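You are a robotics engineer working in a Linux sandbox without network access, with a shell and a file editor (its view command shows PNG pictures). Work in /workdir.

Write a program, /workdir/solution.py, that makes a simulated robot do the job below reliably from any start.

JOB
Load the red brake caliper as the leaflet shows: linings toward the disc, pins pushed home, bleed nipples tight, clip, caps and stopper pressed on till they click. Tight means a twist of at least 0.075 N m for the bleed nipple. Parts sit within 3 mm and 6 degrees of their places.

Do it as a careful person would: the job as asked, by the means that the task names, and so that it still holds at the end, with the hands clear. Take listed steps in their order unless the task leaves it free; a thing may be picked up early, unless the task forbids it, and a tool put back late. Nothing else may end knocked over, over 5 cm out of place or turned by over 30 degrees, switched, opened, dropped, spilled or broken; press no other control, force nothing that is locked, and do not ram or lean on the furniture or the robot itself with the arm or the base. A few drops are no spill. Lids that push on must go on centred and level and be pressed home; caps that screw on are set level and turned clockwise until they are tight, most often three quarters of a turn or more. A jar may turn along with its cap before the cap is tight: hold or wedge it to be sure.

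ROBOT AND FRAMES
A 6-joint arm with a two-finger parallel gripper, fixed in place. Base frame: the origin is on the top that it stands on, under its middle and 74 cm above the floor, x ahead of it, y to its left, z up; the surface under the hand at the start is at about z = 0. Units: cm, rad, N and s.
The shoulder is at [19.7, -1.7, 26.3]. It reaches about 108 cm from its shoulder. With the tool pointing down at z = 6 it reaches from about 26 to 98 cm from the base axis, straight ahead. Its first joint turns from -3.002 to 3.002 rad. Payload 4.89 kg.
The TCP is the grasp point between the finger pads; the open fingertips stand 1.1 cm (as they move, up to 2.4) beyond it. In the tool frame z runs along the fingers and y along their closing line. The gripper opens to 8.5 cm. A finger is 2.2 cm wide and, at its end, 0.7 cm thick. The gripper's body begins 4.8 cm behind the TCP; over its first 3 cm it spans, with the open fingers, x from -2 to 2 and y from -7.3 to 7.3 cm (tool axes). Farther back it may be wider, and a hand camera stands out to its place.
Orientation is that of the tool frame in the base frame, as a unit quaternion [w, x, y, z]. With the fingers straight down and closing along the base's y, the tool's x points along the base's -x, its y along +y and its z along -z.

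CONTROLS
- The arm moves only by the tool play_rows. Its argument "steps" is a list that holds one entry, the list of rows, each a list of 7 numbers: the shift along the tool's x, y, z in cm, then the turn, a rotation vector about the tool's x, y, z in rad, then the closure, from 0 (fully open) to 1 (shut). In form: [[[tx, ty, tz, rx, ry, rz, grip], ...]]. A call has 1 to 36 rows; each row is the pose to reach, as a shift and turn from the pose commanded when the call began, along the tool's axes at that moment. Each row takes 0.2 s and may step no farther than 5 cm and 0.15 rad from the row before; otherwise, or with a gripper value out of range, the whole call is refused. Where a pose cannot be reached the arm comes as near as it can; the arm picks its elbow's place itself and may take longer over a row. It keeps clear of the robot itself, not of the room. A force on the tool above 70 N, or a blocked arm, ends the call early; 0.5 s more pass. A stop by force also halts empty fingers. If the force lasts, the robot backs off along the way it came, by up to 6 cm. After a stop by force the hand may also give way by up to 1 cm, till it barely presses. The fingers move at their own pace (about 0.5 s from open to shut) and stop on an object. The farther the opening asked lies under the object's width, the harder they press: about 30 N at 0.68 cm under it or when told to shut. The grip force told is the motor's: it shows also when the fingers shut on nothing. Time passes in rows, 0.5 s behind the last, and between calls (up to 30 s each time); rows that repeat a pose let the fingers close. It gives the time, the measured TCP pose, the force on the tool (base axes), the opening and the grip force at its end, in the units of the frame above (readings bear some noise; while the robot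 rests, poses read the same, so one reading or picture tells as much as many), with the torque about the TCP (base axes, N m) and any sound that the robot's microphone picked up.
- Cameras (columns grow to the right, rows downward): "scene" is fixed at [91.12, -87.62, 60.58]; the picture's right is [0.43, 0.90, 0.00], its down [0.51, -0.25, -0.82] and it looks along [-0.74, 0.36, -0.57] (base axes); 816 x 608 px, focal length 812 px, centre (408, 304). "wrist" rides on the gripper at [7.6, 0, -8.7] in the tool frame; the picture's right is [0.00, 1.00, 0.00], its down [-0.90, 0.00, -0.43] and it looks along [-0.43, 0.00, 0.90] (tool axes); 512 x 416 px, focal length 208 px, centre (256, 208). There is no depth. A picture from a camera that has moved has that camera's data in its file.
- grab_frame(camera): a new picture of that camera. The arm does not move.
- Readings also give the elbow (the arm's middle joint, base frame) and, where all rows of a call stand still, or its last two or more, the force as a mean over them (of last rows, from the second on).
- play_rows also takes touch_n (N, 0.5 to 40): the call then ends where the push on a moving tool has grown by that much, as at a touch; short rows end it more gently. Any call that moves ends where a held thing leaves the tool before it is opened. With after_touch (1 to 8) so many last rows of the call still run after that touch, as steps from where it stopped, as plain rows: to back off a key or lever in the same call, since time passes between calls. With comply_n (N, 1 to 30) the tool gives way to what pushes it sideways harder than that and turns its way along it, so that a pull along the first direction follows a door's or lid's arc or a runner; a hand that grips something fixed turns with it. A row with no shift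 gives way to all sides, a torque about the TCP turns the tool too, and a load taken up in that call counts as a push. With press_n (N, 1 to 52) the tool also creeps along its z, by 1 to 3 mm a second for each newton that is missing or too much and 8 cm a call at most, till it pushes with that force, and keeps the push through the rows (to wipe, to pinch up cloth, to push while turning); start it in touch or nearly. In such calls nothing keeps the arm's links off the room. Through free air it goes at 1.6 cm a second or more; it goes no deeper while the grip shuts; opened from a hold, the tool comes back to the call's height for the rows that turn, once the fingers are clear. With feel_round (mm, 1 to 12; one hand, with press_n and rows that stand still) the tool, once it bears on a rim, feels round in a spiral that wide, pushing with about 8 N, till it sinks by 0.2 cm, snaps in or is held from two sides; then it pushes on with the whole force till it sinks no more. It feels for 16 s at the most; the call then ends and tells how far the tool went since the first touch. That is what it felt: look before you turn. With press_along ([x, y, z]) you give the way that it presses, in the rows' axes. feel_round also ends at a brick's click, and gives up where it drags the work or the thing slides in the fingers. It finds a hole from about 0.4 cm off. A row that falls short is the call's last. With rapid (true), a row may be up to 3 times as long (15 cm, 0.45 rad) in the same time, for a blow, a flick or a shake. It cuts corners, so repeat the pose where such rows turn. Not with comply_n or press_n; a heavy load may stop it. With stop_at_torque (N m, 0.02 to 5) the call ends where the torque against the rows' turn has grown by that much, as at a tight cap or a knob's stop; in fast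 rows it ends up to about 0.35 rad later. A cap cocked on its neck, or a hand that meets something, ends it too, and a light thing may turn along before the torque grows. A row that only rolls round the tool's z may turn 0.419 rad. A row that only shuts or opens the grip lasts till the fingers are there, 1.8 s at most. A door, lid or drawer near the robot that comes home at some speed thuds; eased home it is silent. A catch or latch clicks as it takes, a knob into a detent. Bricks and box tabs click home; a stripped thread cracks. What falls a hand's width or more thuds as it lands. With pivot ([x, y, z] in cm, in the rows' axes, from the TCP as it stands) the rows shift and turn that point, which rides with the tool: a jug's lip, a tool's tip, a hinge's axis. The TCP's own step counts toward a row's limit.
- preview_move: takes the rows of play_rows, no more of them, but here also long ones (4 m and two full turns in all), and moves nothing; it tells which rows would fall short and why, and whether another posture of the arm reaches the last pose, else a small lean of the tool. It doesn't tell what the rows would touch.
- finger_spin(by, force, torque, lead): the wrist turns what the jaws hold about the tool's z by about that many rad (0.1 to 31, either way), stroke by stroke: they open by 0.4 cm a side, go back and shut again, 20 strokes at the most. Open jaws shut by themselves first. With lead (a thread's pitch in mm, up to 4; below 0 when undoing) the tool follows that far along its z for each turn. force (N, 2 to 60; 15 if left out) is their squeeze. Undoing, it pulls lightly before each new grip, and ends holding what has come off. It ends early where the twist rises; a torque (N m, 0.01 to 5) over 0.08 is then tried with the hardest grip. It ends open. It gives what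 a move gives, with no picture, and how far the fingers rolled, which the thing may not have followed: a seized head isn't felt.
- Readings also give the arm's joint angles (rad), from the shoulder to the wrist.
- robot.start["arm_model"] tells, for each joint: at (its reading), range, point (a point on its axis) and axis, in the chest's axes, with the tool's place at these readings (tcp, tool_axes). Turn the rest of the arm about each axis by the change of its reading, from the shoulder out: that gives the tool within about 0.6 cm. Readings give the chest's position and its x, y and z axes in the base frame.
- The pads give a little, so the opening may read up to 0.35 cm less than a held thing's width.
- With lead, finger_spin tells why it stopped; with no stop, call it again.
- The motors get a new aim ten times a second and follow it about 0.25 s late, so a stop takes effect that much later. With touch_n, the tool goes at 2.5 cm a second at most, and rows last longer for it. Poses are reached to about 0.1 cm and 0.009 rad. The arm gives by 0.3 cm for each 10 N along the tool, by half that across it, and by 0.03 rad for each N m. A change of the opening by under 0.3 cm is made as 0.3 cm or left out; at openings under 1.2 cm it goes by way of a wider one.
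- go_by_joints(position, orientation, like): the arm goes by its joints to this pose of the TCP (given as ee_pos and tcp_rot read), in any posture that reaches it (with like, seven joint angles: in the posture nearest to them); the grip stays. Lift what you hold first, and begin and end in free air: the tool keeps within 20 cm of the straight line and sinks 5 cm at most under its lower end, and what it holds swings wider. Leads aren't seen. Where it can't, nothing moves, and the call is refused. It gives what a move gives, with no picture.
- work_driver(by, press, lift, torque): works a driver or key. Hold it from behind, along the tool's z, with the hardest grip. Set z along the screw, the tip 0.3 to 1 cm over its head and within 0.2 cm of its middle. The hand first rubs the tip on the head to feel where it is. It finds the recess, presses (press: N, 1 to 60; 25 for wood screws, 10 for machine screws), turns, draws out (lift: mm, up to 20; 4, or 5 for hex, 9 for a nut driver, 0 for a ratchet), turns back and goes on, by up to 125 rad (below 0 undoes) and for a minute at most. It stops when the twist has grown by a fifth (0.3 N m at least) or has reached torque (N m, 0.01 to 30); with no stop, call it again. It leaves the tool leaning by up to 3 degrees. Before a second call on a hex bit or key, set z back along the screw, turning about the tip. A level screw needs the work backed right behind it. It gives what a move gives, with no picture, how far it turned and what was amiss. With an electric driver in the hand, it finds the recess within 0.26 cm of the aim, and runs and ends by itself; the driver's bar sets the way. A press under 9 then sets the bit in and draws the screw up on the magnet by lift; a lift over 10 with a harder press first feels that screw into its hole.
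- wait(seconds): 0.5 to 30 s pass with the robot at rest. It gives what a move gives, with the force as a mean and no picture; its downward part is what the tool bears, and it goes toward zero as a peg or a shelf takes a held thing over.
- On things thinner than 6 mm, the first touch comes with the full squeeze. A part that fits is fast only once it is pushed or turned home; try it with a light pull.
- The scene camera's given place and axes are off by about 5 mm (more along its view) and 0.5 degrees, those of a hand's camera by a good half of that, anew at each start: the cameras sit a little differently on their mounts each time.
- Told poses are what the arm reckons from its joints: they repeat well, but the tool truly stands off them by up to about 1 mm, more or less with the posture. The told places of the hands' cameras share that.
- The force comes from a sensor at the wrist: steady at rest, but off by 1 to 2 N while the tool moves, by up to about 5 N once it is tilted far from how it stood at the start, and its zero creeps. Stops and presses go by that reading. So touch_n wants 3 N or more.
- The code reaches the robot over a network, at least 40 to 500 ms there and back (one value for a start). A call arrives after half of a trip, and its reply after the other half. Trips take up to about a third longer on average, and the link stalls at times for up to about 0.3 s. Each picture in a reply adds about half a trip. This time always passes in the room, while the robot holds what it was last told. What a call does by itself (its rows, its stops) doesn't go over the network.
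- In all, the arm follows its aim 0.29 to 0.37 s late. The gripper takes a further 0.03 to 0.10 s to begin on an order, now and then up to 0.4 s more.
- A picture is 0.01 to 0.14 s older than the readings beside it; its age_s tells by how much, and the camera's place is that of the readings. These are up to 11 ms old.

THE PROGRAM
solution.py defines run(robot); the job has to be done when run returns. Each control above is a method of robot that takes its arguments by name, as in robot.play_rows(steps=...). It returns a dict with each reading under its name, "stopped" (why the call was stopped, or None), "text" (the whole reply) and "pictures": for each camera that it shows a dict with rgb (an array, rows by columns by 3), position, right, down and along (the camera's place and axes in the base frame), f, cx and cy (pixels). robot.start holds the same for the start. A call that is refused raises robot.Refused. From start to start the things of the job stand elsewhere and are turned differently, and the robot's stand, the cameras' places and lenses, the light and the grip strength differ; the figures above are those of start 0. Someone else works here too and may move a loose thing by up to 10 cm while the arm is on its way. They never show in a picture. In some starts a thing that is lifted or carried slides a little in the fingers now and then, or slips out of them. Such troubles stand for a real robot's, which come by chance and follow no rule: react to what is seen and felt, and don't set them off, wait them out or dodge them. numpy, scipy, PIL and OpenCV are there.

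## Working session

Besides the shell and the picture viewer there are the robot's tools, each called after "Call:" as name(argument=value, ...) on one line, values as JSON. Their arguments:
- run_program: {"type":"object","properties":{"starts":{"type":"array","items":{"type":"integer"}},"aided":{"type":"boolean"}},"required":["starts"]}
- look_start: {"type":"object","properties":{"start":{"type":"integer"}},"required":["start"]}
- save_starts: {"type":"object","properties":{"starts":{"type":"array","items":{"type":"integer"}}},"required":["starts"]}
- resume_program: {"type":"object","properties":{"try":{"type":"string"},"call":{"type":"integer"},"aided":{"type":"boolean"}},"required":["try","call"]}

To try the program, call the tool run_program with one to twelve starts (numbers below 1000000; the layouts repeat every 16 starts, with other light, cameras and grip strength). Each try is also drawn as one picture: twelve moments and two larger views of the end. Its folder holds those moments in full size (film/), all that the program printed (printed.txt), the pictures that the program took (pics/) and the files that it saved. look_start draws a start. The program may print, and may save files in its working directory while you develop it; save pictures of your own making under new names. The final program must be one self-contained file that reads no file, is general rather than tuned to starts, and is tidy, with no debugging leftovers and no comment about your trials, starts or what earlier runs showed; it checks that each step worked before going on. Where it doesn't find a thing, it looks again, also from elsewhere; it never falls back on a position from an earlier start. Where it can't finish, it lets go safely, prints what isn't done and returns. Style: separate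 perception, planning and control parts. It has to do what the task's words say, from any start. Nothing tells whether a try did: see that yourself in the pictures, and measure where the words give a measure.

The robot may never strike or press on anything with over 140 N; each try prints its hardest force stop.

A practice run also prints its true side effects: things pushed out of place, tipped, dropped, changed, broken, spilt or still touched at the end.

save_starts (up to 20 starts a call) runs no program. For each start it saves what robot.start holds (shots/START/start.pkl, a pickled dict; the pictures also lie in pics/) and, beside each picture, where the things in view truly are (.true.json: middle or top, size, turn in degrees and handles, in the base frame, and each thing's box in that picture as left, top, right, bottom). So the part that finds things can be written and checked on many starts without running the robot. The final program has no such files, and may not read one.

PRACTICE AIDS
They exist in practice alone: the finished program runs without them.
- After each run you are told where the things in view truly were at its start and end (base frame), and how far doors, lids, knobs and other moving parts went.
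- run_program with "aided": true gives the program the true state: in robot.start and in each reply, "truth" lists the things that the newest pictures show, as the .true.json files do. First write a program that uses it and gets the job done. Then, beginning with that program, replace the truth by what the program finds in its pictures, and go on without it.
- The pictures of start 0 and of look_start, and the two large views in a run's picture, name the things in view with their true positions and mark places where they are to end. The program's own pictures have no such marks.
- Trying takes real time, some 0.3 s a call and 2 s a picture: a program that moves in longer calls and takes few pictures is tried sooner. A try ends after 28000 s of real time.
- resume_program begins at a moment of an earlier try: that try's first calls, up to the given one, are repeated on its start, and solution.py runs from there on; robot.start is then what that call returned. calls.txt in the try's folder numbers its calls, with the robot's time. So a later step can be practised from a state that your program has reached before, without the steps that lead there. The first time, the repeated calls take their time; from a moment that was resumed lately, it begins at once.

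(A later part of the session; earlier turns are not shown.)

```bash
cd /workdir; cat src/30_view.py src/32_edges.py src/34_parts.py
```

```text
# ======================================================================================
# Perception
# ======================================================================================

@dataclass(eq=False)
class Body:
    """A shape at a place."""
    shape: Shape
    pose: np.ndarray


class View:
    """One picture and the pose of the camera that took it."""

    def __init__(self, picture, hand=(), mount=np.eye(4), table=None):
        axes = np.transpose([picture[name] for name in ("right", "down", "along")])
        self.told = rigid(Rotation.from_matrix(axes).as_matrix(), picture["position"])
        self.camera = self.told @ mount
        self.rgb, self.hand, self.table = picture["rgb"], list(hand), table
        self.focal, self.centre = picture["f"], np.array([picture["cx"], picture["cy"]]) - 0.5
        self.size = np.array(self.rgb.shape[1::-1])

    def window(self, centre, radius):
        """The piece of the picture around a point, or None if that is out of sight."""
        pixel, depth = self.project(centre)
        if depth < 2 or not self.shows(pixel):
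            return None
        half = radius * self.focal / depth * length(self.rays(pixel)) + 8
        low = np.maximum(pixel - half, 0).astype(int)
        piece = copy.copy(self)
        piece.rgb = self.rgb[low[1]:int(pixel[1] + half), low[0]:int(pixel[0] + half)]
        piece.centre, piece.size = self.centre - low, np.array(piece.rgb.shape[1::-1])
        piece.pixels_per_cm = self.focal / depth
        return piece

    def shrunk(self, factor):
        """A coarser copy of a window whose expectation is known."""
        small = copy.copy(self)
        for name in ("rgb", "tone", "depth", "material"):
            way = cv2.INTER_AREA if name in ("rgb", "tone") else cv2.INTER_NEAREST_EXACT
            setattr(small, name, cv2.resize(getattr(self, name), None, None, factor, factor, way))
        small.focal, small.centre = self.focal * factor, (self.centre + 0.5) * factor - 0.5
        small.size = np.array(small.rgb.shape[1::-1])
        return small

    def project(self, points):
        """Pixels and depths of points."""
        local = (points - origin(self.camera)) @ self.camera[:3, :3]
        depth = local[..., 2]
        return local[..., :2] / np.maximum(depth, 0.1)[..., None] * self.focal + self.centre, depth

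    def shows(self, pixels, border=0):
        return ((pixels >= border) & (pixels <= self.size - 1 - border)).all(-1)

    def rays(self, pixels):
        """Directions through pixels, scaled to a depth of one."""
        flat = (pixels - self.centre) / self.focal
        return rotate(self.camera, np.concatenate([flat, np.ones_like(flat[..., :1])], -1))

    def render(self, bodies):
        """The depth and the material that each pixel should show."""
        slopes = [((np.arange(n) - c) / self.focal).astype(np.float32)
                  for n, c in zip(self.size, self.centre)]
        upward = self.camera[2, :3].astype(np.float32)
        fall = -(upward[0] * slopes[0] + upward[1] * slopes[1][:, None] + upward[2])
        depth = np.float32(self.camera[2, 3]) / np.maximum(fall, 1e-3)
        material = np.full(depth.shape, TABLE, np.uint8)
        for body in bodies:
            local = inverse(self.camera) @ body.pose
            for solid in body.shape.solids:
                pixels, depths = self.project(transform(body.pose, solid.corners))
                low = np.clip(np.floor(pixels.min(0)), 0, self.size).astype(int)
                high = np.clip(np.ceil(pixels.max(0)) + 1, 0, self.size).astype(int)
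                normals = rotate(local, solid.planes[:, :3])
                gaps = solid.planes[:, 3] - normals @ origin(local)
                if depths.max() < 1 or gaps.max() < 0 or (high <= low).any():
                    continue
                cols, rows = slice(low[0], high[0]), slice(low[1], high[1])
                near, far = np.zeros_like(depth[rows, cols]), depth[rows, cols].copy()
                for (a, b, c), gap in zip(normals.astype(np.float32), gaps.astype(np.float32)):
                    approach = -(a * slopes[0][cols] + (b * slopes[1][rows, None] + c))
                    if gap > 0:
                        np.maximum(near, gap / np.maximum(approach, 1e-6), out=near)
                    else:
                        np.minimum(far, gap / np.minimum(approach, -1e-6), out=far)
                hit = near < far
                depth[rows, cols][hit], material[rows, cols][hit] = near[hit], solid.material
        return depth, material

    def expect(self, bodies):
        """Notes what the picture should show, with the hand in front of it."""
        self.depth, self.material = self.render(self.hand + bodies)
        hand = np.where(self.material == HAND, self.depth, np.inf)
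        self.depth = np.minimum(self.depth, cv2.erode(hand, np.ones((5, 5), np.uint8)))
        smooth = cv2.GaussianBlur(np.float32(self.rgb), (0, 0), 0.6)
        grey = smooth.mean(-1, keepdims=True)
        self.tone = grey + 2.5 * cv2.GaussianBlur(smooth - grey, (0, 0), 0.6)
        return self


def sample(image, pixels):
    """The values of an image between its pixels."""
    flat = pixels.reshape(-1, 2).astype(np.float32)
    rows = np.resize(flat, (len(flat) // 1024 + 1, 1024, 2))
    values = cv2.remap(image, rows, None, cv2.INTER_LINEAR, borderMode=cv2.BORDER_REPLICATE)
    return values.reshape((-1,) + image.shape[2:])[:len(flat)].reshape(
        pixels.shape[:-1] + image.shape[2:])


def self_hidden(shape, eye, points):
    """Which points of a shape its own solids hide from an eye, all in the shape's frame."""
    sights = unit(eye - points)
    hidden = np.zeros(len(points), bool)
    for solid in shape.solids:
        gaps = points @ solid.planes[:, :3].T + solid.planes[:, 3] + 0.015
        approach = -sights @ solid.planes[:, :3].T
        enter = np.where(gaps > 0, gaps / np.maximum(approach, 1e-9), 0).max(1)
        leave = np.where(approach < 0, gaps / np.minimum(approach, -1e-9), 1e3).min(1)
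        hidden |= (enter < leave) & (enter > 0)
    return hidden


def trace(view, body, reach):
    """Matches a body's visible edges with the steps in a picture, up to `reach` pixels away.

    Gives the points, how a shift of each moves it across its edge, the misses, and weights.
    """
    edges = body.shape.edges
    eye = transform(inverse(body.pose), origin(view.camera)[None])[0]
    first, second = (dot(edges[:, k:k + 3], eye - edges[:, :3]) > 0 for k in (6, 9))
    edges = edges[(first != second) | (first & (edges[:, 13] > 0))]
    points = transform(body.pose, edges[:, :3])
    pixels, depths = view.project(points)
    keep = view.shows(pixels, reach + 2) & (sample(view.depth, pixels) > depths - 0.7)
    keep[keep] = ~self_hidden(body.shape, eye, edges[keep, :3])
    edges, points, pixels, depths = edges[keep], points[keep], pixels[keep], depths[keep]
    spans = view.project(points + rotate(body.pose, edges[:, 3:6]) * edges[:, 12:13])[0] - pixels
    along = unit(spans)
    across = along[:, ::-1] * (1, -1)
    offsets = np.arange(-reach - 1, reach + 1.1, 0.5)
    grid = (pixels[:, None, None] + offsets[:, None, None] * across[:, None, None]
            + np.array([-1, 0, 1])[:, None] * along[:, None, None])
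    profiles = sample(view.tone, grid).mean(2)
    steps = length(profiles[:, 2:] - profiles[:, :-2])
    steps *= 6 / np.sqrt(profiles.mean((1, 2)) + 10)[:, None]
    before, here, after = steps[:, :-2], steps[:, 1:-1], steps[:, 2:]
    places = offsets[2:-2] + 0.25 * (before - after) / np.minimum(before + after - 2 * here, -1e-6)
    merit = ((here >= before) & (here > after)) * here / (here + 8)
    best = np.arange(len(points)), np.argmax(merit * np.exp(-(offsets[2:-2] / reach) ** 2), 1)
    weights = merit[best] ** 2 * np.minimum(length(spans), 4) / 4
    inward = dot(across, pixels - view.centre) / view.focal
    slopes = rotate(view.camera, np.c_[across, -inward]) * (view.focal / depths)[:, None]
    return points, slopes, np.clip(places[best], -reach, reach), weights


def leverage(points, slopes, pivot):
    """How the misses change with a shift and with a turn about the pivot."""
    return np.c_[slopes, np.cross(points - pivot, slopes)]


def robust_step(rows, misses, weights, stiffness, pull, spread):
    """The least-squares step that discounts stray matches and heeds a prior."""
    step = np.zeros(rows.shape[1])
    for scale in np.geomspace(spread, 0.5, 5):
        trust = weights / (1 + ((misses - rows @ step) / scale) ** 2) ** 2
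        step = np.linalg.solve((rows.T * trust) @ rows + stiffness,
                               (rows.T * trust) @ misses + stiffness @ pull)
    return step, trust.sum() / max(weights.sum(), 1e-6)


def calibrate(views, bench, clutter):
    """Fits the bench and the camera's seat on the hand to several pictures at once."""
    stiffness = np.diag(np.r_[5, 5, 0.05, 0.001, 0.001, 0.5, [0.3] * 3, [0.006] * 3] ** -2.0)
    mount = inverse(views[0].told) @ views[0].camera
    for reach in (9, 6, 4, 3, 2, 2):
        blocks = []
        for view in views:
            if reach in (9, 3):
                view.expect([bench] + clutter)
            points, slopes, misses, weights = trace(view, bench, reach)
            seat = leverage(points, slopes, origin(view.camera)).reshape(-1, 3) @ view.camera[:3, :3]
            rows = np.c_[leverage(points, slopes, origin(bench.pose)), -seat.reshape(-1, 6)]
            blocks.append((rows, misses, weights))
        pull = np.r_[0, 0, -bench.pose[2, 3], np.cross(bench.pose[:3, 2], Z), -untwist(mount)]
        step, agreement = robust_step(*map(np.concatenate, zip(*blocks)), stiffness, pull, reach)
        bench.pose, mount = nudge(bench.pose, step[:6]), mount @ twist(step[6:])
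        for view in views:
            view.camera = view.told @ mount
    return mount, agreement


def polish(body, rounds, spread):
    """Draws a body onto the edges in pictures; `spread` is the covariance of its pose.

    Each round gives the pictures and how many pixels away an edge is sought.
    """
    before, stiffness = body.pose, np.linalg.inv(spread)
    for views, reach in rounds:
        points, slopes, misses, weights = map(
            np.concatenate, zip(*[trace(view, body, reach) for view in views]))
        pull = np.r_[origin(before) - origin(body.pose), untwist(before @ inverse(body.pose))[3:]]
        body.pose = nudge(body.pose, robust_step(leverage(points, slopes, origin(body.pose)),
                                                 misses, weights, stiffness, pull, reach)[0])


# Per material, the mean and the spread of three logarithms taken relative to the table:
# brightness, red over green, and green over blue.
COLOURS = {TABLE: ((0, 0, 0), (0.25, 0.025, 0.022)),
           RED: ((-0.75, 0.8, 0), (0.5, 0.28, 0.07)),
           PLATE: ((-0.8, 0.08, -0.09), (0.38, 0.05, 0.035)),
           WOOD: ((-0.3, 0.19, 0.12), (0.42, 0.03, 0.035)),
           PAPER: ((0.3, 0.07, -0.09), (0.25, 0.025, 0.04)),
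           BLUE: ((-0.8, -0.22, -0.38), (0.4, 0.11, 0.1)),
           LINING: ((-0.4, 0.1, -0.05), (0.33, 0.025, 0.025)),
           STEEL: ((-0.1, 0.07, -0.08), (0.5, 0.04, 0.06)),
           MIRROR: ((-0.4, 0.11, 0), (0.4, 0.05, 0.06)),
           SPRING: ((-0.65, 0.06, -0.1), (0.28, 0.025, 0.03)),
           BRASS: ((-0.35, 0.3, 0.68), (0.38, 0.06, 0.14)),
           RUBBER: ((-1.05, 0.06, -0.1), (0.27, 0.03, 0.03)),
           YELLOW: ((-0.1, 0.245, 1.0), (0.33, 0.035, 0.2)),
           HAND: ((-1.0, 0.06, -0.04), (0.55, 0.05, 0.06))}


def table_colour(views, bench):
    """The colour of the table round the bench, in pictures whose expectation is known."""
    spots = transform(bench, np.mgrid[-30:31, -20:15, :1].reshape(3, -1).T)
    colours = []
    for view in views:
        pixels = view.project(spots)[0]
        cols, rows = pixels[view.shows(pixels)].astype(int).T
        colours.append(view.rgb[rows, cols][view.material[rows, cols] == TABLE])
    return np.median(np.concatenate(colours), 0)


def evidence(view, materials):
    """Per material and pixel, from -1 to 1: is it that material rather than the expected one?"""
    smooth = cv2.GaussianBlur(np.float32(view.rgb), (0, 0), 0.8)
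    red, green, blue = cv2.split(np.log(smooth / np.float32(view.table) + 0.08))
    hues = (red + green + blue) / 3, red - green, green - blue

    def likeness(material):
        return -sum(((hue - mean) / spread) ** 2 / 2 + float(np.log(spread))
                    for hue, mean, spread in zip(hues, *COLOURS[material]))

    rival = np.zeros_like(red)
    for other in np.unique(view.material):
        near = cv2.dilate(np.uint8(view.material == other), np.ones((5, 5), np.uint8))
        rival = np.maximum(rival, near * likeness(other))
    return [np.clip((likeness(material) - rival) / 3, -1, 1) for material in materials]


def grain(image, blur):
    """How clearly each pixel lies on an edge, times the cosine and sine of twice its heading."""
    dx, dy = (cv2.Sobel(image, -1, k, 1 - k, scale=1 / 8) for k in (1, 0))
    noise = 0.16 * (image.mean(-1) + 10)
    xx, yy, xy = (cv2.GaussianBlur(dot(a, b), (0, 0), 0.7) for a, b in ((dx, dx), (dy, dy), (dx, dy)))
    strength = np.sqrt(xx + yy)
    ridge = (strength / (cv2.dilate(strength, np.ones((5, 5), np.uint8)) + 1e-3)) ** 2
    return [cv2.GaussianBlur(part * ridge / (xx + yy + noise), (0, 0), blur)
            for part in (yy - xx, -2 * xy)]


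@lru_cache(maxsize=None)
def outlooks(shape):
    """A thinned set of skin and edge samples, and from which directions each is in sight."""
    steps = np.arange(0.5, 150)
    rise, round_ = 1 - steps / 75, steps * 2.399963
    directions = np.c_[np.sqrt(1 - rise ** 2)[:, None] * np.c_[np.cos(round_), np.sin(round_)], rise]
    skin = shape.skin[np.linspace(0, len(shape.skin) - 1, 200).astype(int)]
    sights = [np.array([~self_hidden(shape, 20 * direction, rows[:, :3]) for direction in directions])
              for rows in (skin, shape.edges)]
    return directions, skin, *sights


class Clues:
    """Tells how well a shape at each of many poses would explain one picture."""

    def __init__(self, window, shape):
        view = window.shrunk(min(40 / (shape.radius * window.pixels_per_cm), 1))
        self.window, self.view, self.shape = window, view, shape
        self.directions, self.skin, self.skin_seen, self.edges_seen = outlooks(shape)
        self.materials = np.unique(self.skin[:, 6]).astype(int)
        self.colours = [cv2.merge([cv2.GaussianBlur(layer, (0, 0), 0.8), view.depth])
                        for layer in evidence(view, self.materials)]
        self.grain = cv2.merge(grain(view.tone, 0.8) + [view.depth])

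    def _project(self, local, points):
        x, y, z = np.moveaxis(np.float32(local[:, :3] @ np.c_[points, np.ones(len(points))].T), 1, 0)
        scale = np.float32(self.view.focal) / np.maximum(z, 1)
        return x * scale + float(self.view.centre[0]), y * scale + float(self.view.centre[1]), z

    def weigh(self, poses):
        """Per pose: the colour evidence, the area in sight, the edge evidence, their length."""
        local = inverse(self.view.camera) @ poses
        eyes = origin(inverse(local))
        side = np.argmax(eyes @ self.directions.T, 1)

        def facing(rows, k):
            return np.float32(eyes @ rows[:, k:k + 3].T - dot(rows[:, :3], rows[:, k:k + 3]))

        agree = area = 0
        for material, image in zip(self.materials, self.colours):
            own = self.skin[:, 6] == material
            x, y, z = self._project(local, self.skin[own, :3])
            found = cv2.remap(image, x, y, cv2.INTER_LINEAR)
            size = (np.maximum(facing(self.skin[own], 3), 0) / np.maximum(z, 1) ** 3
                    * (found[..., 1] > z - 0.4) * self.skin_seen[:, own][side])
            agree, area = agree + dot(size, found[..., 0]), area + size.sum(1)
        patch = (self.view.focal * self.shape.spacing) ** 2 * len(self.shape.skin) / len(self.skin)
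        edges = self.shape.edges
        x, y, z = self._project(local, edges[:, :3])
        dx, dy, _ = self._project(local, edges[:, :3] + edges[:, 3:6] * edges[:, 12:13])
        dx, dy, found = dx - x, dy - y, cv2.remap(self.grain, x, y, cv2.INTER_LINEAR)
        first, second = facing(edges, 6) > 0, facing(edges, 9) > 0
        drawn = (((first != second) | (first & (edges[:, 13] > 0)))
                 & (found[..., 2] > z - 0.4) & self.edges_seen[side])
        span = np.hypot(dx, dy) + 1e-6
        match = (found[..., 0] * (dx * dx - dy * dy) + found[..., 1] * 2 * dx * dy) / span
        return np.stack([agree * patch, area * patch, dot(match, drawn), dot(span, drawn)], -1)


def merit(clues, poses):
    """The support for each pose in all pictures, in pixels, and the most that it could get."""
    agree, area, match, span = sum(clue.weigh(poses) for clue in clues).T
    worth = 1.2 * np.sqrt(area.mean() / len(clues)) ** 0.7
    return agree + worth * (match - 0.15 * span), area + worth * 0.5 * span + 150


def refine(clues, pose, spread):
    """A pose drawn onto the edges in the pictures, first in their coarse copies."""
    body = Body(clues[0].shape, pose)
    polish(body, [([clue.view for clue in clues], 3)]
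           + [([clue.window for clue in clues], reach) for reach in (3, 2, 2)], spread)
    return body.pose


def best_views(views, centre, radius, bodies, count, share=0.5):
    """Windows round a point in the nearest pictures that show more than a share of the place."""
    windows = []
    for view in sorted(views, key=lambda view: length(origin(view.camera) - centre)):
        window = view.window(centre, radius)
        if window and len(windows) < count:
            pixels, depths = window.project(centre + 0.5 * np.r_[np.eye(3), -np.eye(3)[:2]])
            if (sample(window.expect(bodies).depth, pixels) > depths - 0.5).mean() > share:
                windows.append(window)
    return windows


def lying_poses(shape, terrain, centre, scatter, count, dice):
    """Random ways in which a shape may have come to rest near a point."""
    sides = np.r_[turn(X, circle(4)), turn(Y, np.array([-90, 90]) * DEG)]
    lean = dice.normal(size=(count, 3)) * dice.choice([0.03, 0.1, 0.5], (count, 1))
    poses = (twist(np.c_[centre + scatter * dice.normal(size=(count, 3)), lean])
             @ turn(Z, dice.uniform(0, 2 * np.pi, count)) @ sides[dice.integers(6, size=count)])
    poses[:, 2, 3] -= terrain.above(transform(poses, shape.feet), terrain.narrowed).min(1)
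    return poses


def climb(shape, rate, poses, stride):
    """A few good poses, reached by random steps from the best of many."""
    dice, scores = np.random.default_rng(0), rate(poses)
    for count, size in zip((32, 32, 16, 16, 8, 8, 8, 4, 4, 4), np.geomspace(stride, 0.04, 10)):
        kept = distinct(shape, poses[np.argsort(-scores)], count)
        sizes = size * np.r_[1, 1, 0.5, np.full(3, 1.5 / shape.radius)] * shape.radius ** 0.4
        steps = dice.normal(size=(len(kept), 400 // count, 6)) * sizes
        steps *= dice.random(steps.shape) < 0.6
        steps[:, 0] = 0
        tried = nudge(kept[:, None], steps)
        rated = rate(tried.reshape(-1, 4, 4)).reshape(len(kept), -1)
        poses, scores = tried[np.arange(len(kept)), rated.argmax(1)], rated.max(1)
    return poses


def variants(shape, pose):
    """Poses that are easily mistaken for a given one: slid along its axes, or turned over."""
    slides = np.linspace(-0.8, 0.8, 33)[:, None, None] * shape.radius * np.eye(3)
    flips = np.array([np.eye(4), *(turn(axis, np.pi) for axis in np.eye(3))])
    return (pose @ flips[:, None] @ shift(slides.reshape(-1, 3))).reshape(-1, 4, 4)


def locate(shape, windows, terrain, seeds, known):
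    """The pose that best explains the pictures, and its rating, up to 1."""
    clues = [Clues(window, shape) for window in windows]
    spread = np.diag([0.2] * 3 + [0.1] * 3) ** 2

    def rate(poses):
        support, most = merit(clues, poses)
        feet = transform(poses, shape.feet)
        sunk = np.maximum(-terrain.above(feet, terrain.narrowed).min(1) - 0.05, 0)
        afloat = np.maximum(terrain.above(feet, terrain.widened[2]).min(1) - 0.05, 0)
        doubt = 0.5 * np.minimum(sunk, 1.5) + 0.2 * np.minimum(afloat, 1)
        if shape is SHIM:
            doubt += 0.5 * on_edge(poses, terrain.bench)
        return support - most.mean() * doubt

    def best(poses):
        poses = np.array([refine(clues, pose, spread) for pose in poses])
        return poses[rate(poses).argmax()]

    seeds = np.concatenate([seeds, *(variants(shape, pose) for pose in known)])
    pose = best([*climb(shape, rate, seeds, 0.3), *known])
    pose = best([*climb(shape, rate, variants(shape, pose), 0.12), pose])
    return pose, rate(pose[None])[0] / merit(clues, pose[None])[1][0]


def on_edge(shims, bench):
    """From 0 to 1: how far each pose of a shim stands on edge where no slot would hold it."""
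    local = inverse(bench) @ shims
    across, along = np.abs(local[:, 0, 3] - RACK_X), local[:, 1, 3, None] - SHIM_SLOTS
    slotted = (across < 5) & (np.abs(along).min(1) < 0.6) & (np.abs(local[:, 1, 1]) > 0.98)
    return ~slotted * np.clip((0.45 - np.abs(local[:, 2, 1])) / 0.25, 0, 1)


def distinct(shape, poses, count):
    """The first poses of a list, leaving out those that nearly repeat an earlier one."""
    marks = np.c_[origin(poses) / shape.radius, poses[:, :3, 2]]
    if not shape.round:
        marks = np.c_[marks, poses[:, :3, 1]]
    free, kept = np.ones(len(poses), bool), []
    while free.any() and len(kept) < count:
        kept.append(free.argmax())
        free &= length(marks - marks[kept[-1]]) > 0.45
    return poses[kept]


def right_way_round(cap, windows):
    """Turns a cap's pose so that its open end is where the pictures show a dark middle."""
    vote = 0
    for view in windows:
        facing = unit(origin(view.camera) - origin(cap)) @ cap[:3, 2]
        middle, rim = (np.median(sample(view.tone.mean(-1), view.project(transform(
            cap, ring(0.72 * np.sign(facing) * Z, Z, radius)))[0])) + 3 for radius in (0.15, 0.56))
        vote += (abs(facing) > 0.25) * facing * np.log(middle / rim / 0.62)
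    return cap if vote >= 0 else cap @ turn(X, np.pi)


def sightings(shape, views, bodies, terrain, count):
    """The spots on the bench where most pictures agree on a part's colours."""
    cell = 0.3
    grid = np.moveaxis(np.mgrid[-34:34.5:cell, -28:30:cell, :1], 0, -1)[:, :, 0]
    spots = transform(bodies[0].pose, grid)
    spots[..., 2] -= terrain.above(spots, terrain.height)
    allowed = np.ones(spots.shape[:2], bool)
    for leaflet in (body for body in bodies if body.shape is LEAFLET):
        across, behind, _ = np.moveaxis(transform(inverse(leaflet.pose), spots), -1, 0)
        allowed = behind < np.clip(np.abs(across) - 21.5, 0, 8) - 0.3
    allowed &= (np.abs(grid[..., 0]) < 31) | (grid[..., 1] < 16)
    spots = spots + np.array([0.3, 0.9])[:, None, None, None] * Z
    votes, weights = 0, 0.3
    for view in views:
        view = copy.copy(view).expect(bodies)
        pixels, depths = view.project(spots)
        seen = view.shows(pixels, 2) & (sample(view.depth, pixels) > depths - 0.3)
        weight = seen * np.minimum(25 / np.maximum(depths, 1), 2)
        colours = np.max(evidence(view, [solid.material for solid in shape.solids]), 0)
        votes, weights = votes + weight * sample(colours, pixels), weights + weight
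    support = np.maximum((votes / weights).max(0) + 0.3, 0) ** 2 * allowed * (weights[0] > 1)
    support = ndimage.gaussian_filter(support, 0.3 * shape.radius / cell) * allowed
    peaks = support * (support == ndimage.maximum_filter(support, int(1.5 * shape.radius / cell)))
    order = np.argsort(-peaks, axis=None)[:count]
    return spots[1].reshape(-1, 3)[order[peaks.ravel()[order] > 0.04]]


def examine(shape, views, bodies, terrain, spot, scatter, known=()):
    """The best fit of a part near a spot, and its rating."""
    windows = best_views(views, spot, shape.radius + 2.5 * scatter + 0.5, bodies, 4)
    if not windows:
        return None, 0
    seeds = lying_poses(shape, terrain, spot, scatter, 2500, np.random.default_rng(0))
    pose, rating = locate(shape, windows, terrain, seeds, known)
    return (right_way_round(pose, windows) if shape is CAP else pose), rating
```

```bash
cd /workdir; cat src/36_bench.py src/38_world.py src/40_plan.py
```

```text
def slide_to_best(rate, poses):
    """Slides and turns poses on the table toward the best rating."""
    dice = np.random.default_rng(0)
    for stride in np.geomspace(2.5, 0.15, 10):
        poses = poses[np.argsort(-rate(poses))[:10]]
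        steps = stride * dice.normal(size=(10, 20, 6)) * (1, 1, 0, 0, 0, 0.04)
        poses = np.r_[poses, nudge(poses[:, None], steps).reshape(-1, 4, 4)]
    ratings = rate(poses)
    return poses[ratings.argmax()], ratings.max()


def spot_bench(view):
    """The bench's pose in a picture from afar, found by its colours, and a rating up to 1."""
    red, green, blue = cv2.split(np.log(cv2.GaussianBlur(np.float32(view.rgb), (0, 0), 1) + 12))
    is_red, is_blue = red - np.maximum(green, blue) > 0.45, blue - red > 0.25
    is_wood = ~is_red & (red - green > 0.09) & (green - blue > 0.13)
    is_dark = ~is_red & ~is_wood & (green < np.median(green) - 0.3)
    is_blue = cv2.dilate(np.uint8(is_blue), np.ones((7, 7), np.uint8))
    masks = cv2.GaussianBlur(np.float32(np.dstack([is_red, is_wood, is_dark, is_blue])), (0, 0), 1)
    skin = np.concatenate([BENCH.skin[::7]] + [PAD.skin[::9] + (RACK_X, y, 4, 0, 0, 0, 0)
                                               for y in PAD_SLOTS])
    kinds = (skin[:, 6:] == (RED, WOOD, PLATE, BLUE)) * np.array([1, 0.6, 0.6, 1.5])

    def rate(poses):
        eyes = transform(inverse(poses), origin(view.camera)[None])
        facing = np.maximum(dot(unit(eyes - skin[:, :3]), skin[:, 3:6]), 0) * (skin[:, 2] > 0.1)
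        pixels = view.project(transform(poses, skin[:, :3]))[0]
        hits = sample(masks, pixels) * view.shows(pixels)[..., None]
        return dot(facing, dot(hits, kinds)) / (facing @ kinds.sum(1))

    _, _, stats, centres = cv2.connectedComponentsWithStats(np.uint8(is_red))
    rays = view.rays(centres[1:][np.argsort(-stats[1:, cv2.CC_STAT_AREA])[:6]])
    rays = rays[rays[:, 2] < -0.1]
    if not len(rays):
        return None, 0
    places = (origin(view.camera) + rays * (4 - view.camera[2, 3]) / rays[:, 2:]) * (1, 1, 0)
    pose, rating = slide_to_best(rate, (shift(places)[:, None] @ turn(Z, circle(36))).reshape(-1, 4, 4))
    other, other_rating = slide_to_best(rate, np.tile(pose @ turn(Z, np.pi), (10, 1, 1)))
    return (pose, rating) if rating > other_rating else (other, other_rating)


def spot_leaflet(views, bench):
    """The leaflet's pose behind the caliper: white within the rim of its page, and not beyond."""
    pairs = []
    for inset in (0.4, 1.2, 3):
        pairs += [(inset * PAGE + x * X, x * X - inset * Y) for x in range(-20, 21, 2)]
        pairs += [(up * PAGE + side * (21 - inset) * X, up * PAGE + side * (21 + inset) * X)
                  for up in (1, 3, 5, 7) for side in (-1, 1)]
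    points, signs = np.reshape(pairs, (-1, 3)), np.tile([1, -1], len(pairs))
    views = [copy.copy(view).expect([bench]) for view in views]
    whites = [np.maximum(evidence(view, [PAPER])[0], 0) for view in views]

    def rate(poses):
        total = 0
        for view, white in zip(views, whites):
            pixels, depths = view.project(transform(poses, points))
            seen = view.shows(pixels) & (sample(view.depth, pixels) > depths - 2)
            both = np.repeat(seen[:, ::2] & seen[:, 1::2], 2, axis=1)
            total = total + (both * sample(white, pixels)) @ signs
        return total

    grid = np.mgrid[-16:17:4, 12:28:1.5, :1, :1, :1, -0.3:0.31:0.1].reshape(6, -1).T
    return slide_to_best(rate, bench.pose @ twist(grid))[0]


class Part:
    """A part, its last known pose if it has been seen, its seat and the way into that."""

    def __init__(self, kind):
        self.kind, self.shape = kind, kind.shape
        self.pose = self.seat = self.way = None
        self.fast = False       # whether it was felt to go home

    def gap(self):
        """How far the part stands before its seat; infinite if it is not on its way in."""
        if self.pose is None:
            return np.inf
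        offset = origin(self.seat - self.pose)
        gap = dot(offset, self.way)
        turns = inverse(self.seat) @ self.pose @ self.kind.symmetries
        if (length(offset - gap * self.way) > 0.35 or not -0.35 < gap < self.kind.entry - 0.15
                or length(untwist(turns)[:, 3:]).min() > 16 * DEG):
            return np.inf
        return gap


def best_fit(shape, windows, poses, spread):
    """The pose out of many that best explains the pictures, drawn onto them, and its rating."""
    clues = [Clues(window, shape) for window in windows]
    pose = refine(clues, poses[merit(clues, poses)[0].argmax()], spread)
    support, most = merit(clues, pose[None])
    return pose, support[0] / most[0]


def looseness(pose, slack, *motions):
    """The covariance of a pose that is a little loose all round and freer in some motions."""
    spread = np.diag([slack] * 3 + [slack / 3] * 3) ** 2
    for pivot, glide, axis in motions:
        motion = np.r_[glide + np.cross(axis, origin(pose) - pivot), axis]
        spread += np.outer(motion, motion)
    return spread


def levelled(kind, pose, terrain):
    """The pose close to a given one in which a part lies on a level top, if there is one."""
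    for rest in kind.rests:
        turned = pose @ kind.symmetries
        ups = rotate(turned, rest[2, :3])
        nearest = ups[:, 2].argmax()
        level = nudge(turned[nearest], np.r_[0, 0, 0, np.cross(ups[nearest], Z)])
        feet = transform(level, np.r_[kind.shape.corners, kind.shape.skin[:, :3]])
        floor = feet[:, 2] - terrain.above(feet, terrain.height)
        if ups[nearest, 2] > np.cos(12 * DEG) and np.ptp(floor) < 0.05:
            yield shift(0, 0, floor[0] + rest[2, 3] - level[2, 3]) @ level


class World:
    """What is known of the bench, of the parts and of the cameras."""

    def __init__(self, bench):
        self.mount, self.table, self.overview = np.eye(4), None, None
        self.parts = [Part(kind) for kind in KINDS for _ in kind.seats]
        self.place_bench(bench)

    def place_bench(self, pose):
        """Expects the larger parts in their racks and the leaflet anywhere behind the caliper."""
        self.bench, self.leaflet = Body(BENCH, pose), Body(LEAFLET_ZONE, pose)
        for kind in KINDS:
            for part, seat in zip(self.of(kind), kind.seats):
                part.seat, part.way = pose @ seat, rotate(pose, kind.way)
            for part, store in zip(self.of(kind), kind.stores):
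                part.pose = pose @ store

    def of(self, kind):
        return [part for part in self.parts if part.kind is kind]

    def free_stores(self, part):
        """The racks for a part that no other part stands in."""
        return [store for store in (self.bench.pose @ store for store in part.kind.stores)
                if all(length(origin(store - other.pose)) > 3 for other in self.bodies(part))]

    def bodies(self, without=None):
        return [self.bench, self.leaflet] + [part for part in self.parts
                                             if part is not without and part.pose is not None]

    def terrain(self, without=None):
        return Terrain(self.bench.pose, self.bodies(without))

    def learn_bench(self, views):
        """Fits the bench and the wrist camera, and notes the table's colour. Rates the fit."""
        self.mount, agreement = calibrate(views, self.bench, self.bodies()[2:])
        self.place_bench(self.bench.pose)
        self.table = table_colour(views, self.bench.pose)
        for view in views:
            view.table = self.table
        return agreement

    def learn_scene(self, view, seen_at):
        """Fits the scene camera to the known bench, which its picture shows near a pose."""
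        view.camera = shift(origin(self.bench.pose - seen_at)) @ view.camera
        for reach in (6, 4, 3, 2, 2):
            seen = Body(BENCH, self.bench.pose)
            polish(seen, [([view.expect(self.bodies())], reach)],
                   np.diag([0.5] * 3 + [0.004] * 3) ** 2)
            view.camera = self.bench.pose @ inverse(seen.pose) @ view.camera
        view.table, self.overview = table_colour([view], self.bench.pose), view

    def candidates(self, part, views, count):
        """Poses at which the pictures may show a part, the likeliest first, and their ratings."""
        bodies, terrain, shape = self.bodies(part), self.terrain(part), part.shape
        fits = [examine(shape, views, bodies, terrain, spot, 0.25 * shape.radius)
                for spot in sightings(shape, views, bodies, terrain, count)]
        return sorted((fit for fit in fits if fit[1] > 0.1), key=lambda fit: -fit[1])

    def fit_in_place(self, part, views, poses, spread):
        """The best of some poses of a part, and a rating; none if it is out of sight."""
        reach = part.shape.radius + np.ptp(origin(poses), axis=0).max() / 2 + 1
        windows = best_views(views, origin(poses).mean(0), reach, self.bodies(part), 4, share=-1)
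        return best_fit(part.shape, windows, poses, spread) if windows else (poses[0], None)

    def habits(self, part, pose):
        """The usual ways for a part to rest near a pose: in its seat, in a rack, or level.

        Each is a set of poses, their covariance, and how much doubt is allowed in their favour.
        """
        kind, still = part.kind, np.zeros(3)
        if length(origin(part.pose - part.seat)) < kind.entry + part.shape.radius:
            gaps = np.arange(-0.1, kind.entry, 0.1)[:, None, None]
            rolls = turn(Z, np.arange(0, 60 if part.shape is NIPPLE else 1, 10) * DEG)
            yield ((shift(-gaps * part.way) @ part.seat @ rolls).reshape(-1, 4, 4),
                   looseness(part.seat, 0.12), 0.2 * kind.clarity * (part.gap() < np.inf))
        for store in self.free_stores(part):
            runner = rotate(store, Z if part.shape is PIN else X)
            if length(np.cross(origin(pose - store), runner)) < 2.5:
                yield store[None], looseness(store, 0.015), 0.04 + 0.06 / kind.clarity
                yield (shift(np.arange(-3, 3.01, 0.1)[:, None] * runner) @ store,
                       looseness(store, 0.015, (still, 0.1 * runner, still)), 0.06 / kind.clarity)
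        for level in levelled(kind, pose, self.terrain(part)):
            yield level[None], looseness(level, 0.005, (still, 0.2 * X, still), (still, 0.2 * Y, still),
                                         (origin(level), still, 0.1 * Z)), 0.06

    def fit_lying(self, part, views):
        """A part's pose near its last one, and a rating."""
        pose, rating = examine(part.shape, views, self.bodies(part), self.terrain(part),
                               origin(part.pose), 0.25 * part.shape.radius, [part.pose])
        fits = [(pose, rating)]
        for poses, spread, favour in self.habits(part, part.pose if pose is None else pose):
            usual, support = self.fit_in_place(part, views, poses, spread)
            fits.append((usual, (support or 0) + favour))
        return max(fits, key=lambda fit: fit[1])

    def fit_held(self, part, views, tool, grasp):
        """The pose of the part in the hand, and a rating.

        It is taken to have slid or swung down under its weight only if that shows clearly.
        """
        pads, shape = tool @ shift(0, 0, fingertip(grasp.width) - 0.5), part.shape
        windows = [view.window(origin(pads), 2 * shape.radius + 2) for view in views]
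        windows = [window.expect(self.bodies(part)) for window in windows if window]
        falls = unit(-np.array([grasp.tool, tool])[:, 2, :3] * (1, 0, 1))
        slides = shift(np.arange(0, 1.01, 0.1)[:, None, None] * falls).reshape(-1, 1, 4, 4)
        levers = np.cross(origin(inverse(pads) @ part.pose), falls)[:, 1] * (shape.radius > 4)
        swings = turn(Y, np.r_[0, np.outer(levers, np.arange(0.004, 0.12, 0.004)).ravel()])
        rolls = turn(Z, np.array([0, 30] if shape is NIPPLE else [0]) * DEG)
        poses = (pads @ slides @ swings @ inverse(pads) @ part.pose).reshape(-1, 4, 4)
        support, most = merit([Clues(window, shape) for window in windows],
                              (poses[:, None] @ rolls).reshape(-1, 4, 4))
        ratings = (support / most[0]).reshape(len(poses), -1).max(1)
        corners = transform(poses[[0, ratings.argmax()]], shape.corners)
        pixels = max(length(np.subtract(*view.project(corners)[0])).max() for view in windows)
        best = ratings.argmax() if pixels > 3.6 and ratings.max() > max(ratings[0] + 0.12, 0.25) else 0
        return poses[best], ratings[best]

# ======================================================================================
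# Planning
# ======================================================================================

OPEN = 8.5
POINTING_DOWN = turn(X, np.pi)


def upright(position, heading):
    """Tool poses that point straight down, with the camera toward the heading."""
    return shift(position) @ turn(Z, heading) @ POINTING_DOWN


def tilt(tools):
    return np.arccos(np.clip(-tools[..., 2, 2], -1, 1))


class Kinematics:
    """Closed-form postures of the arm: elbow up, wrist ahead of the forearm."""
    MAST = np.array([-9, -16, 0])

    def __init__(self, start):
        model, chest = start["arm_model"], np.array(start["chest position"])
        used = np.any(model["axis"], axis=1)
        axes, points = unit(np.array(model["axis"])[used]), np.array(model["point"])[used] + chest
        wrist = points[4] + axes[4] * dot(points[5] - points[4], axes[4])
        self.limits, self.shoulder = np.array(model["range"])[used], points[0]
        self.offset = dot(wrist - points[0], axes[1])
        self.upper, self.fore, self.link = length(np.cross(
            [points[2] - points[1], points[3] - points[2], wrist - points[3]], axes[1]))
        self.hand = length(model["tcp"] + chest - wrist)

    def posture(self, tools):
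        """For tool poses: the reach to spare (cm), the wrist's roll, and points on the links."""
        along = tools[..., :3, 2]
        wrist = origin(tools) - self.hand * along
        radial = wrist - self.shoulder
        radius = np.maximum(length(radial[..., :2]), self.offset)
        swing = np.arctan2(radial[..., 1], radial[..., 0]) - np.arcsin(self.offset / radius)
        outward = np.stack([np.cos(swing), np.sin(swing), 0 * swing], -1)
        across = np.cross(Z, outward)
        link = unit(np.cross(along, across))
        knuckle = wrist - self.link * link
        ahead, up = dot(knuckle - self.shoulder, outward), knuckle[..., 2] - self.shoulder[2]
        bend = np.arccos(np.clip((ahead ** 2 + up ** 2 - self.upper ** 2 - self.fore ** 2)
                                 / (2 * self.upper * self.fore), -1, 1))
        lean = np.arctan2(ahead, up) - np.arctan2(self.fore * np.sin(bend),
                                                  self.upper + self.fore * np.cos(bend))
        pitch = lean + bend + np.arctan2(link[..., 2], dot(link, outward))
        roll = np.arctan2(dot(tools[..., :3, 0], np.cross(link, along)),
                          -dot(tools[..., :3, 0], link))
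        joints = np.stack([swing, lean, bend, pitch, np.arccos(dot(along, across)), roll], -1)
        room = np.minimum(joints - self.limits[:, 0], self.limits[:, 1] - joints)
        forearm = knuckle - self.offset * across
        to_mast = (self.MAST - self.shoulder)[:2]
        nearest = np.clip(outward[..., :2] @ to_mast, self.upper * np.sin(lean), ahead)
        camera = origin(tools) + 8 * (tools[..., :3, 0] - along)
        spare = np.min([(room - (0.05, 0.05, 0.15, 0.05, 0.05, 0.05)).min(-1) * 20,
                        length(nearest[..., None] * outward[..., :2] - to_mast) - 10.3,
                        length((camera - self.MAST)[..., :2]) - 19, ahead - 16, radius - 27,
                        (3.35 - bend - 0.3 * pitch) * 20, (0.88 - np.abs(dot(along, across))) * 20], 0)
        links = np.stack([wrist + 5 * along, wrist, knuckle, (knuckle + forearm) / 2, forearm], -2)
        return spare, roll, links


@lru_cache(maxsize=None)
def hand_points(opening):
    """Points on the fingers, closely set, and points on the rest of the hand."""
    fingers = [solid for solid in gripper(opening).solids if solid.corners[:, 2].max() > -0.5]
    rest = [solid for solid in gripper(opening).solids if solid not in fingers]
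    close = np.concatenate([np.r_[solid.corners, solid.skin_samples(0.45)[:, :3]]
                            for solid in fingers]
                           + [solid.edge_samples(0.25)[:, :3] for solid in fingers[::2]])
    wide = np.concatenate([np.r_[solid.corners, solid.skin_samples(1.1)[:, :3]] for solid in rest])
    return close, wide[wide[:, 2] > -15]


class Terrain:
    """A map of how high things stand on the bench, also widened by several margins."""
    CELL, REACH = 0.1, np.array([50, 40])
    MARGINS = np.array([0, 0.1, 0.2, 0.4, 0.7, 1.2])

    def __init__(self, bench, bodies):
        self.bench, self.to_map = bench, shift(*self.REACH, 0) @ inverse(bench)
        u, v = [np.arange(-r, r, self.CELL, dtype=np.float32) for r in self.REACH]
        beyond = np.maximum(np.abs(u)[:, None] - 35, 0)
        self.height = np.clip(np.maximum(beyond, (beyond > 0) * 2 * (v - 16)), 0, 27)
        for body in bodies:
            for solid in body.shape.solids:
                self._raise(self.to_map @ body.pose, solid)

    def _raise(self, pose, solid):
        corners = transform(pose, solid.corners)
        cells = corners[:, 1::-1] / self.CELL - 0.5
        left, top, width, height = cv2.boundingRect(np.round(cells).astype(np.int32))
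        rows = np.arange(max(top, 0), min(top + height, self.height.shape[0]))
        cols = np.arange(max(left, 0), min(left + width, self.height.shape[1]))
        if not (len(rows) and len(cols)):
            return
        inside = np.zeros((len(rows), len(cols)), np.uint8)
        outline = cv2.convexHull(np.round((cells - (cols[0], rows[0])) * 16).astype(np.int32))
        cv2.fillConvexPoly(inside, outline, 1, shift=4)
        roof = np.full(inside.shape, corners[:, 2].max())
        normals = rotate(pose, solid.planes[:, :3])
        for (a, b, c), gap in zip(normals, solid.planes[:, 3] - normals @ origin(pose)):
            if c > 0.2:
                roof = np.minimum(roof, -((a * (rows[:, None] + 0.5) + b * (cols + 0.5))
                                          * self.CELL + gap) / c)
        patch = self.height[rows[0]:rows[-1] + 1, cols[0]:cols[-1] + 1]
        np.maximum(patch, roof * inside, out=patch, casting="unsafe")

    @cached_property
    def widened(self):
        layers, layer = [], self.height
        for step in range(round(self.MARGINS[-1] / self.CELL) + 1):
            if np.isclose(self.MARGINS, step * self.CELL).any():
                layers.append(layer)
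            layer = cv2.dilate(layer, cv2.getStructuringElement(
                cv2.MORPH_RECT if step % 2 else cv2.MORPH_CROSS, (3, 3)))
        return layers

    @cached_property
    def arm_layer(self):
        return ndimage.maximum_filter(self.height, 90) + 5

    @cached_property
    def narrowed(self):
        return cv2.erode(self.height, np.ones((5, 5), np.uint8))

    def room(self, level):
        """A layer that tells how far it is to anything higher than a level."""
        return ndimage.distance_transform_edt(self.height <= level) * self.CELL

    def _cells(self, points):
        points = transform(self.to_map, points.reshape(-1, 3)).reshape(points.shape)
        cells = np.clip((points[..., :2] / self.CELL).astype(int), 0,
                        np.subtract(self.height.shape, 1))
        return cells[..., 0] * self.height.shape[1] + cells[..., 1], points[..., 2]

    def above(self, points, layer):
        """How far points stand over one of the layers."""
        cells, heights = self._cells(points)
        return heights - layer.ravel()[cells]

    def grade(self, points, headroom):
        """How many of the margins each set of points keeps; none means that it collides."""
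        cells, heights = self._cells(points)
        return sum((heights - layer.ravel()[cells]).min(-1) > headroom for layer in self.widened)


class Planner:
    """Finds postures, paths and viewpoints that keep clear of the terrain."""

    def __init__(self, start):
        self.arm, self.shunned = Kinematics(start), []
        view = View(start["pictures"]["wrist"])
        self.lens = inverse(tool_pose(start)) @ view.told
        self.sight = View(start["pictures"]["wrist"], mount=inverse(view.told) @ self.lens)
        hidden = self.sight.render([Body(gripper(OPEN), np.eye(4))])[1] == HAND
        self.clear_pixels = ndimage.distance_transform_edt(np.pad(~hidden, 1))[1:-1, 1:-1]

    def headroom(self, terrain, tools, opening, load=None):
        """How far the hand, its load and the arm stand over whatever is near them."""
        close, wide = hand_points(opening)
        points = np.r_[close[::6], wide[::2]]
        if load is not None:
            points = np.r_[points, transform(load.pose, load.shape.corners),
                           transform(load.pose, load.shape.skin[::4, :3])]
        links = self.arm.posture(tools)[2]
        return np.minimum(terrain.above(transform(tools, points), terrain.widened[-1]).min(-1),
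                          terrain.above(links, terrain.arm_layer).min(-1))

    def line(self, start, goal, stride=4.0):
        """Poses along a straight line; the tool turns the way that the wrist allows."""
        ends = np.array([start, goal])
        swings = unit(np.cross(-Z, ends[:, :3, 2])) * tilt(ends)[:, None]
        level = inverse(twist(np.c_[0 * swings, swings])) @ ends
        headings = np.arctan2(level[:, 1, 0], level[:, 0, 0])
        short = (headings[1] - headings[0] + np.pi) % (2 * np.pi) - np.pi
        for spin in (short, short - np.copysign(2 * np.pi, short)):
            count = max(length(origin(goal) - origin(start)) / stride,
                        np.hypot(spin, length(swings[1] - swings[0])) / 0.135, 1)
            t = np.linspace(0, 1, int(np.ceil(count)) + 1)[:, None]
            path = twist(np.c_[origin(start) * (1 - t) + origin(goal) * t,
                               swings[0] * (1 - t) + swings[1] * t])
            path = path @ upright((0, 0, 0), headings[0] + spin * t[:, 0])
            if np.abs(np.diff(self.arm.posture(path)[1])).max() < 1:
                break
        return path[1:]

    def routes(self, terrain, start, goal, opening, load=None):
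        """Ways to a pose: straight if that is free, else up, across and down, or by a detour."""
        def join(stops, stride=4.0):
            legs = [self.line(a, b, stride) for a, b in zip(stops, stops[1:])]
            return np.concatenate([np.r_[leg, leg[-1:]] for leg in legs])

        def lacking(stops):
            return 1.2 - self.headroom(terrain, join(stops, 1.5), opening, load).min()

        if lacking([start, goal]) <= 0 and self.arm.posture(self.line(start, goal))[0].min() > -0.5:
            yield join([start, goal])
        top = max(start[2, 3], goal[2, 3])
        first, last = [shift(0, 0, top - end[2, 3]) @ end for end in (start, goal)]
        hub = origin(terrain.bench @ shift(0, -14, top))
        for stops in ([first, last], [first, rigid(first[:3, :3], origin(last)), last],
                      [first, rigid(last[:3, :3], origin(first)), last],
                      [first, rigid(first[:3, :3], hub), rigid(last[:3, :3], hub), last]):
            lift = shift(0, 0, max(lacking(stops), 0))
            path = join([start, *lift @ np.array(stops), goal])
            if self.arm.posture(path)[0].min() > min(self.arm.posture(start)[0], 0) - 1:
                yield path

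    def distaste(self, tools):
        """A cost for tool poses close to those that went wrong before."""
        cost = np.zeros(tools.shape[:-2])
        for other in self.shunned:
            apart = length(origin(tools) - origin(other)) / 2 + length(
                (tools - other)[..., :3, :3].reshape(cost.shape + (9,))) / 0.6
            cost += 4 * np.exp(-apart ** 2)
        return cost

    def allows(self, terrain, tools):
        """Which poses the open hand can take up in free air."""
        good = (self.arm.posture(tools)[0] > 0.5) & (self.distaste(tools) < 1)
        good[good] = self.headroom(terrain, tools[good], OPEN) > 1.5
        return good

    def aimed(self, frame, heading, pitch, distance):
        """The tool pose whose camera looks at the origin of a frame; angles are in degrees."""
        return (frame @ upright((0, 0, 0), heading * DEG) @ turn(Y, pitch * DEG)
                @ shift(-origin(self.lens @ shift(0, 0, distance))))

    def viewpoints(self, terrain, cover, start, spots, heights, count, whole):
        """Tool poses that show the spots from near by and from different sides.

        `cover` is what may hide them. With `whole`, pictures that hold them all are preferred.
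        """
        low, high = spots.min(0) - 9, spots.max(0) + 9
        places = np.array(list(itertools.product(*np.linspace(low[:2], high[:2], 9).T, heights)))
        places[:, 2] += spots[:, 2].mean()
        sights = places[:, None] - spots
        rays = spots + np.linspace(0.02, 0.6, 24)[:, None, None, None] * sights
        seen = cover.above(rays, cover.height).min(0) > 0
        tools = upright(places, circle(12)[:, None]) @ shift(-origin(self.lens))
        good = self.allows(terrain, tools)
        if not good.any():
            raise Trouble("found no place to look from")
        tools, place = tools[good], np.nonzero(good)[1]
        pixels = self.sight.project(transform(inverse(tools), spots))[0]
        cols, rows = np.moveaxis(np.clip(pixels, 0, self.sight.size - 1).astype(int), -1, 0)
        framed = self.clear_pixels[rows, cols] > 10
        worth = framed * (seen[place] + 0.02) * (12 / length(sights[place])) ** 2
        if whole:
            worth *= framed.mean(1, keepdims=True) ** 4
        sights = unit(sights[place])
        gains = (np.eye(3) - sights[..., None] * sights[..., None, :]) * worth[..., None, None]
        rolls = self.arm.posture(tools)[1] - self.arm.posture(start)[1]
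        known, chosen = 0.03 * np.eye(3), []
        for _ in range(count):
            effort = 0.3 / count * np.abs(rolls[:, None] - np.r_[0, rolls[chosen]]).min(1)
            best = np.argmax(np.log(np.linalg.det(known + gains)).mean(1) - effort)
            known, gains[place == place[best]] = known + gains[best], 0
            chosen.append(best)
        chosen.sort(key=lambda index: rolls[index])
        return tools[chosen if abs(rolls[chosen[0]]) < abs(rolls[chosen[-1]]) else chosen[::-1]]
```

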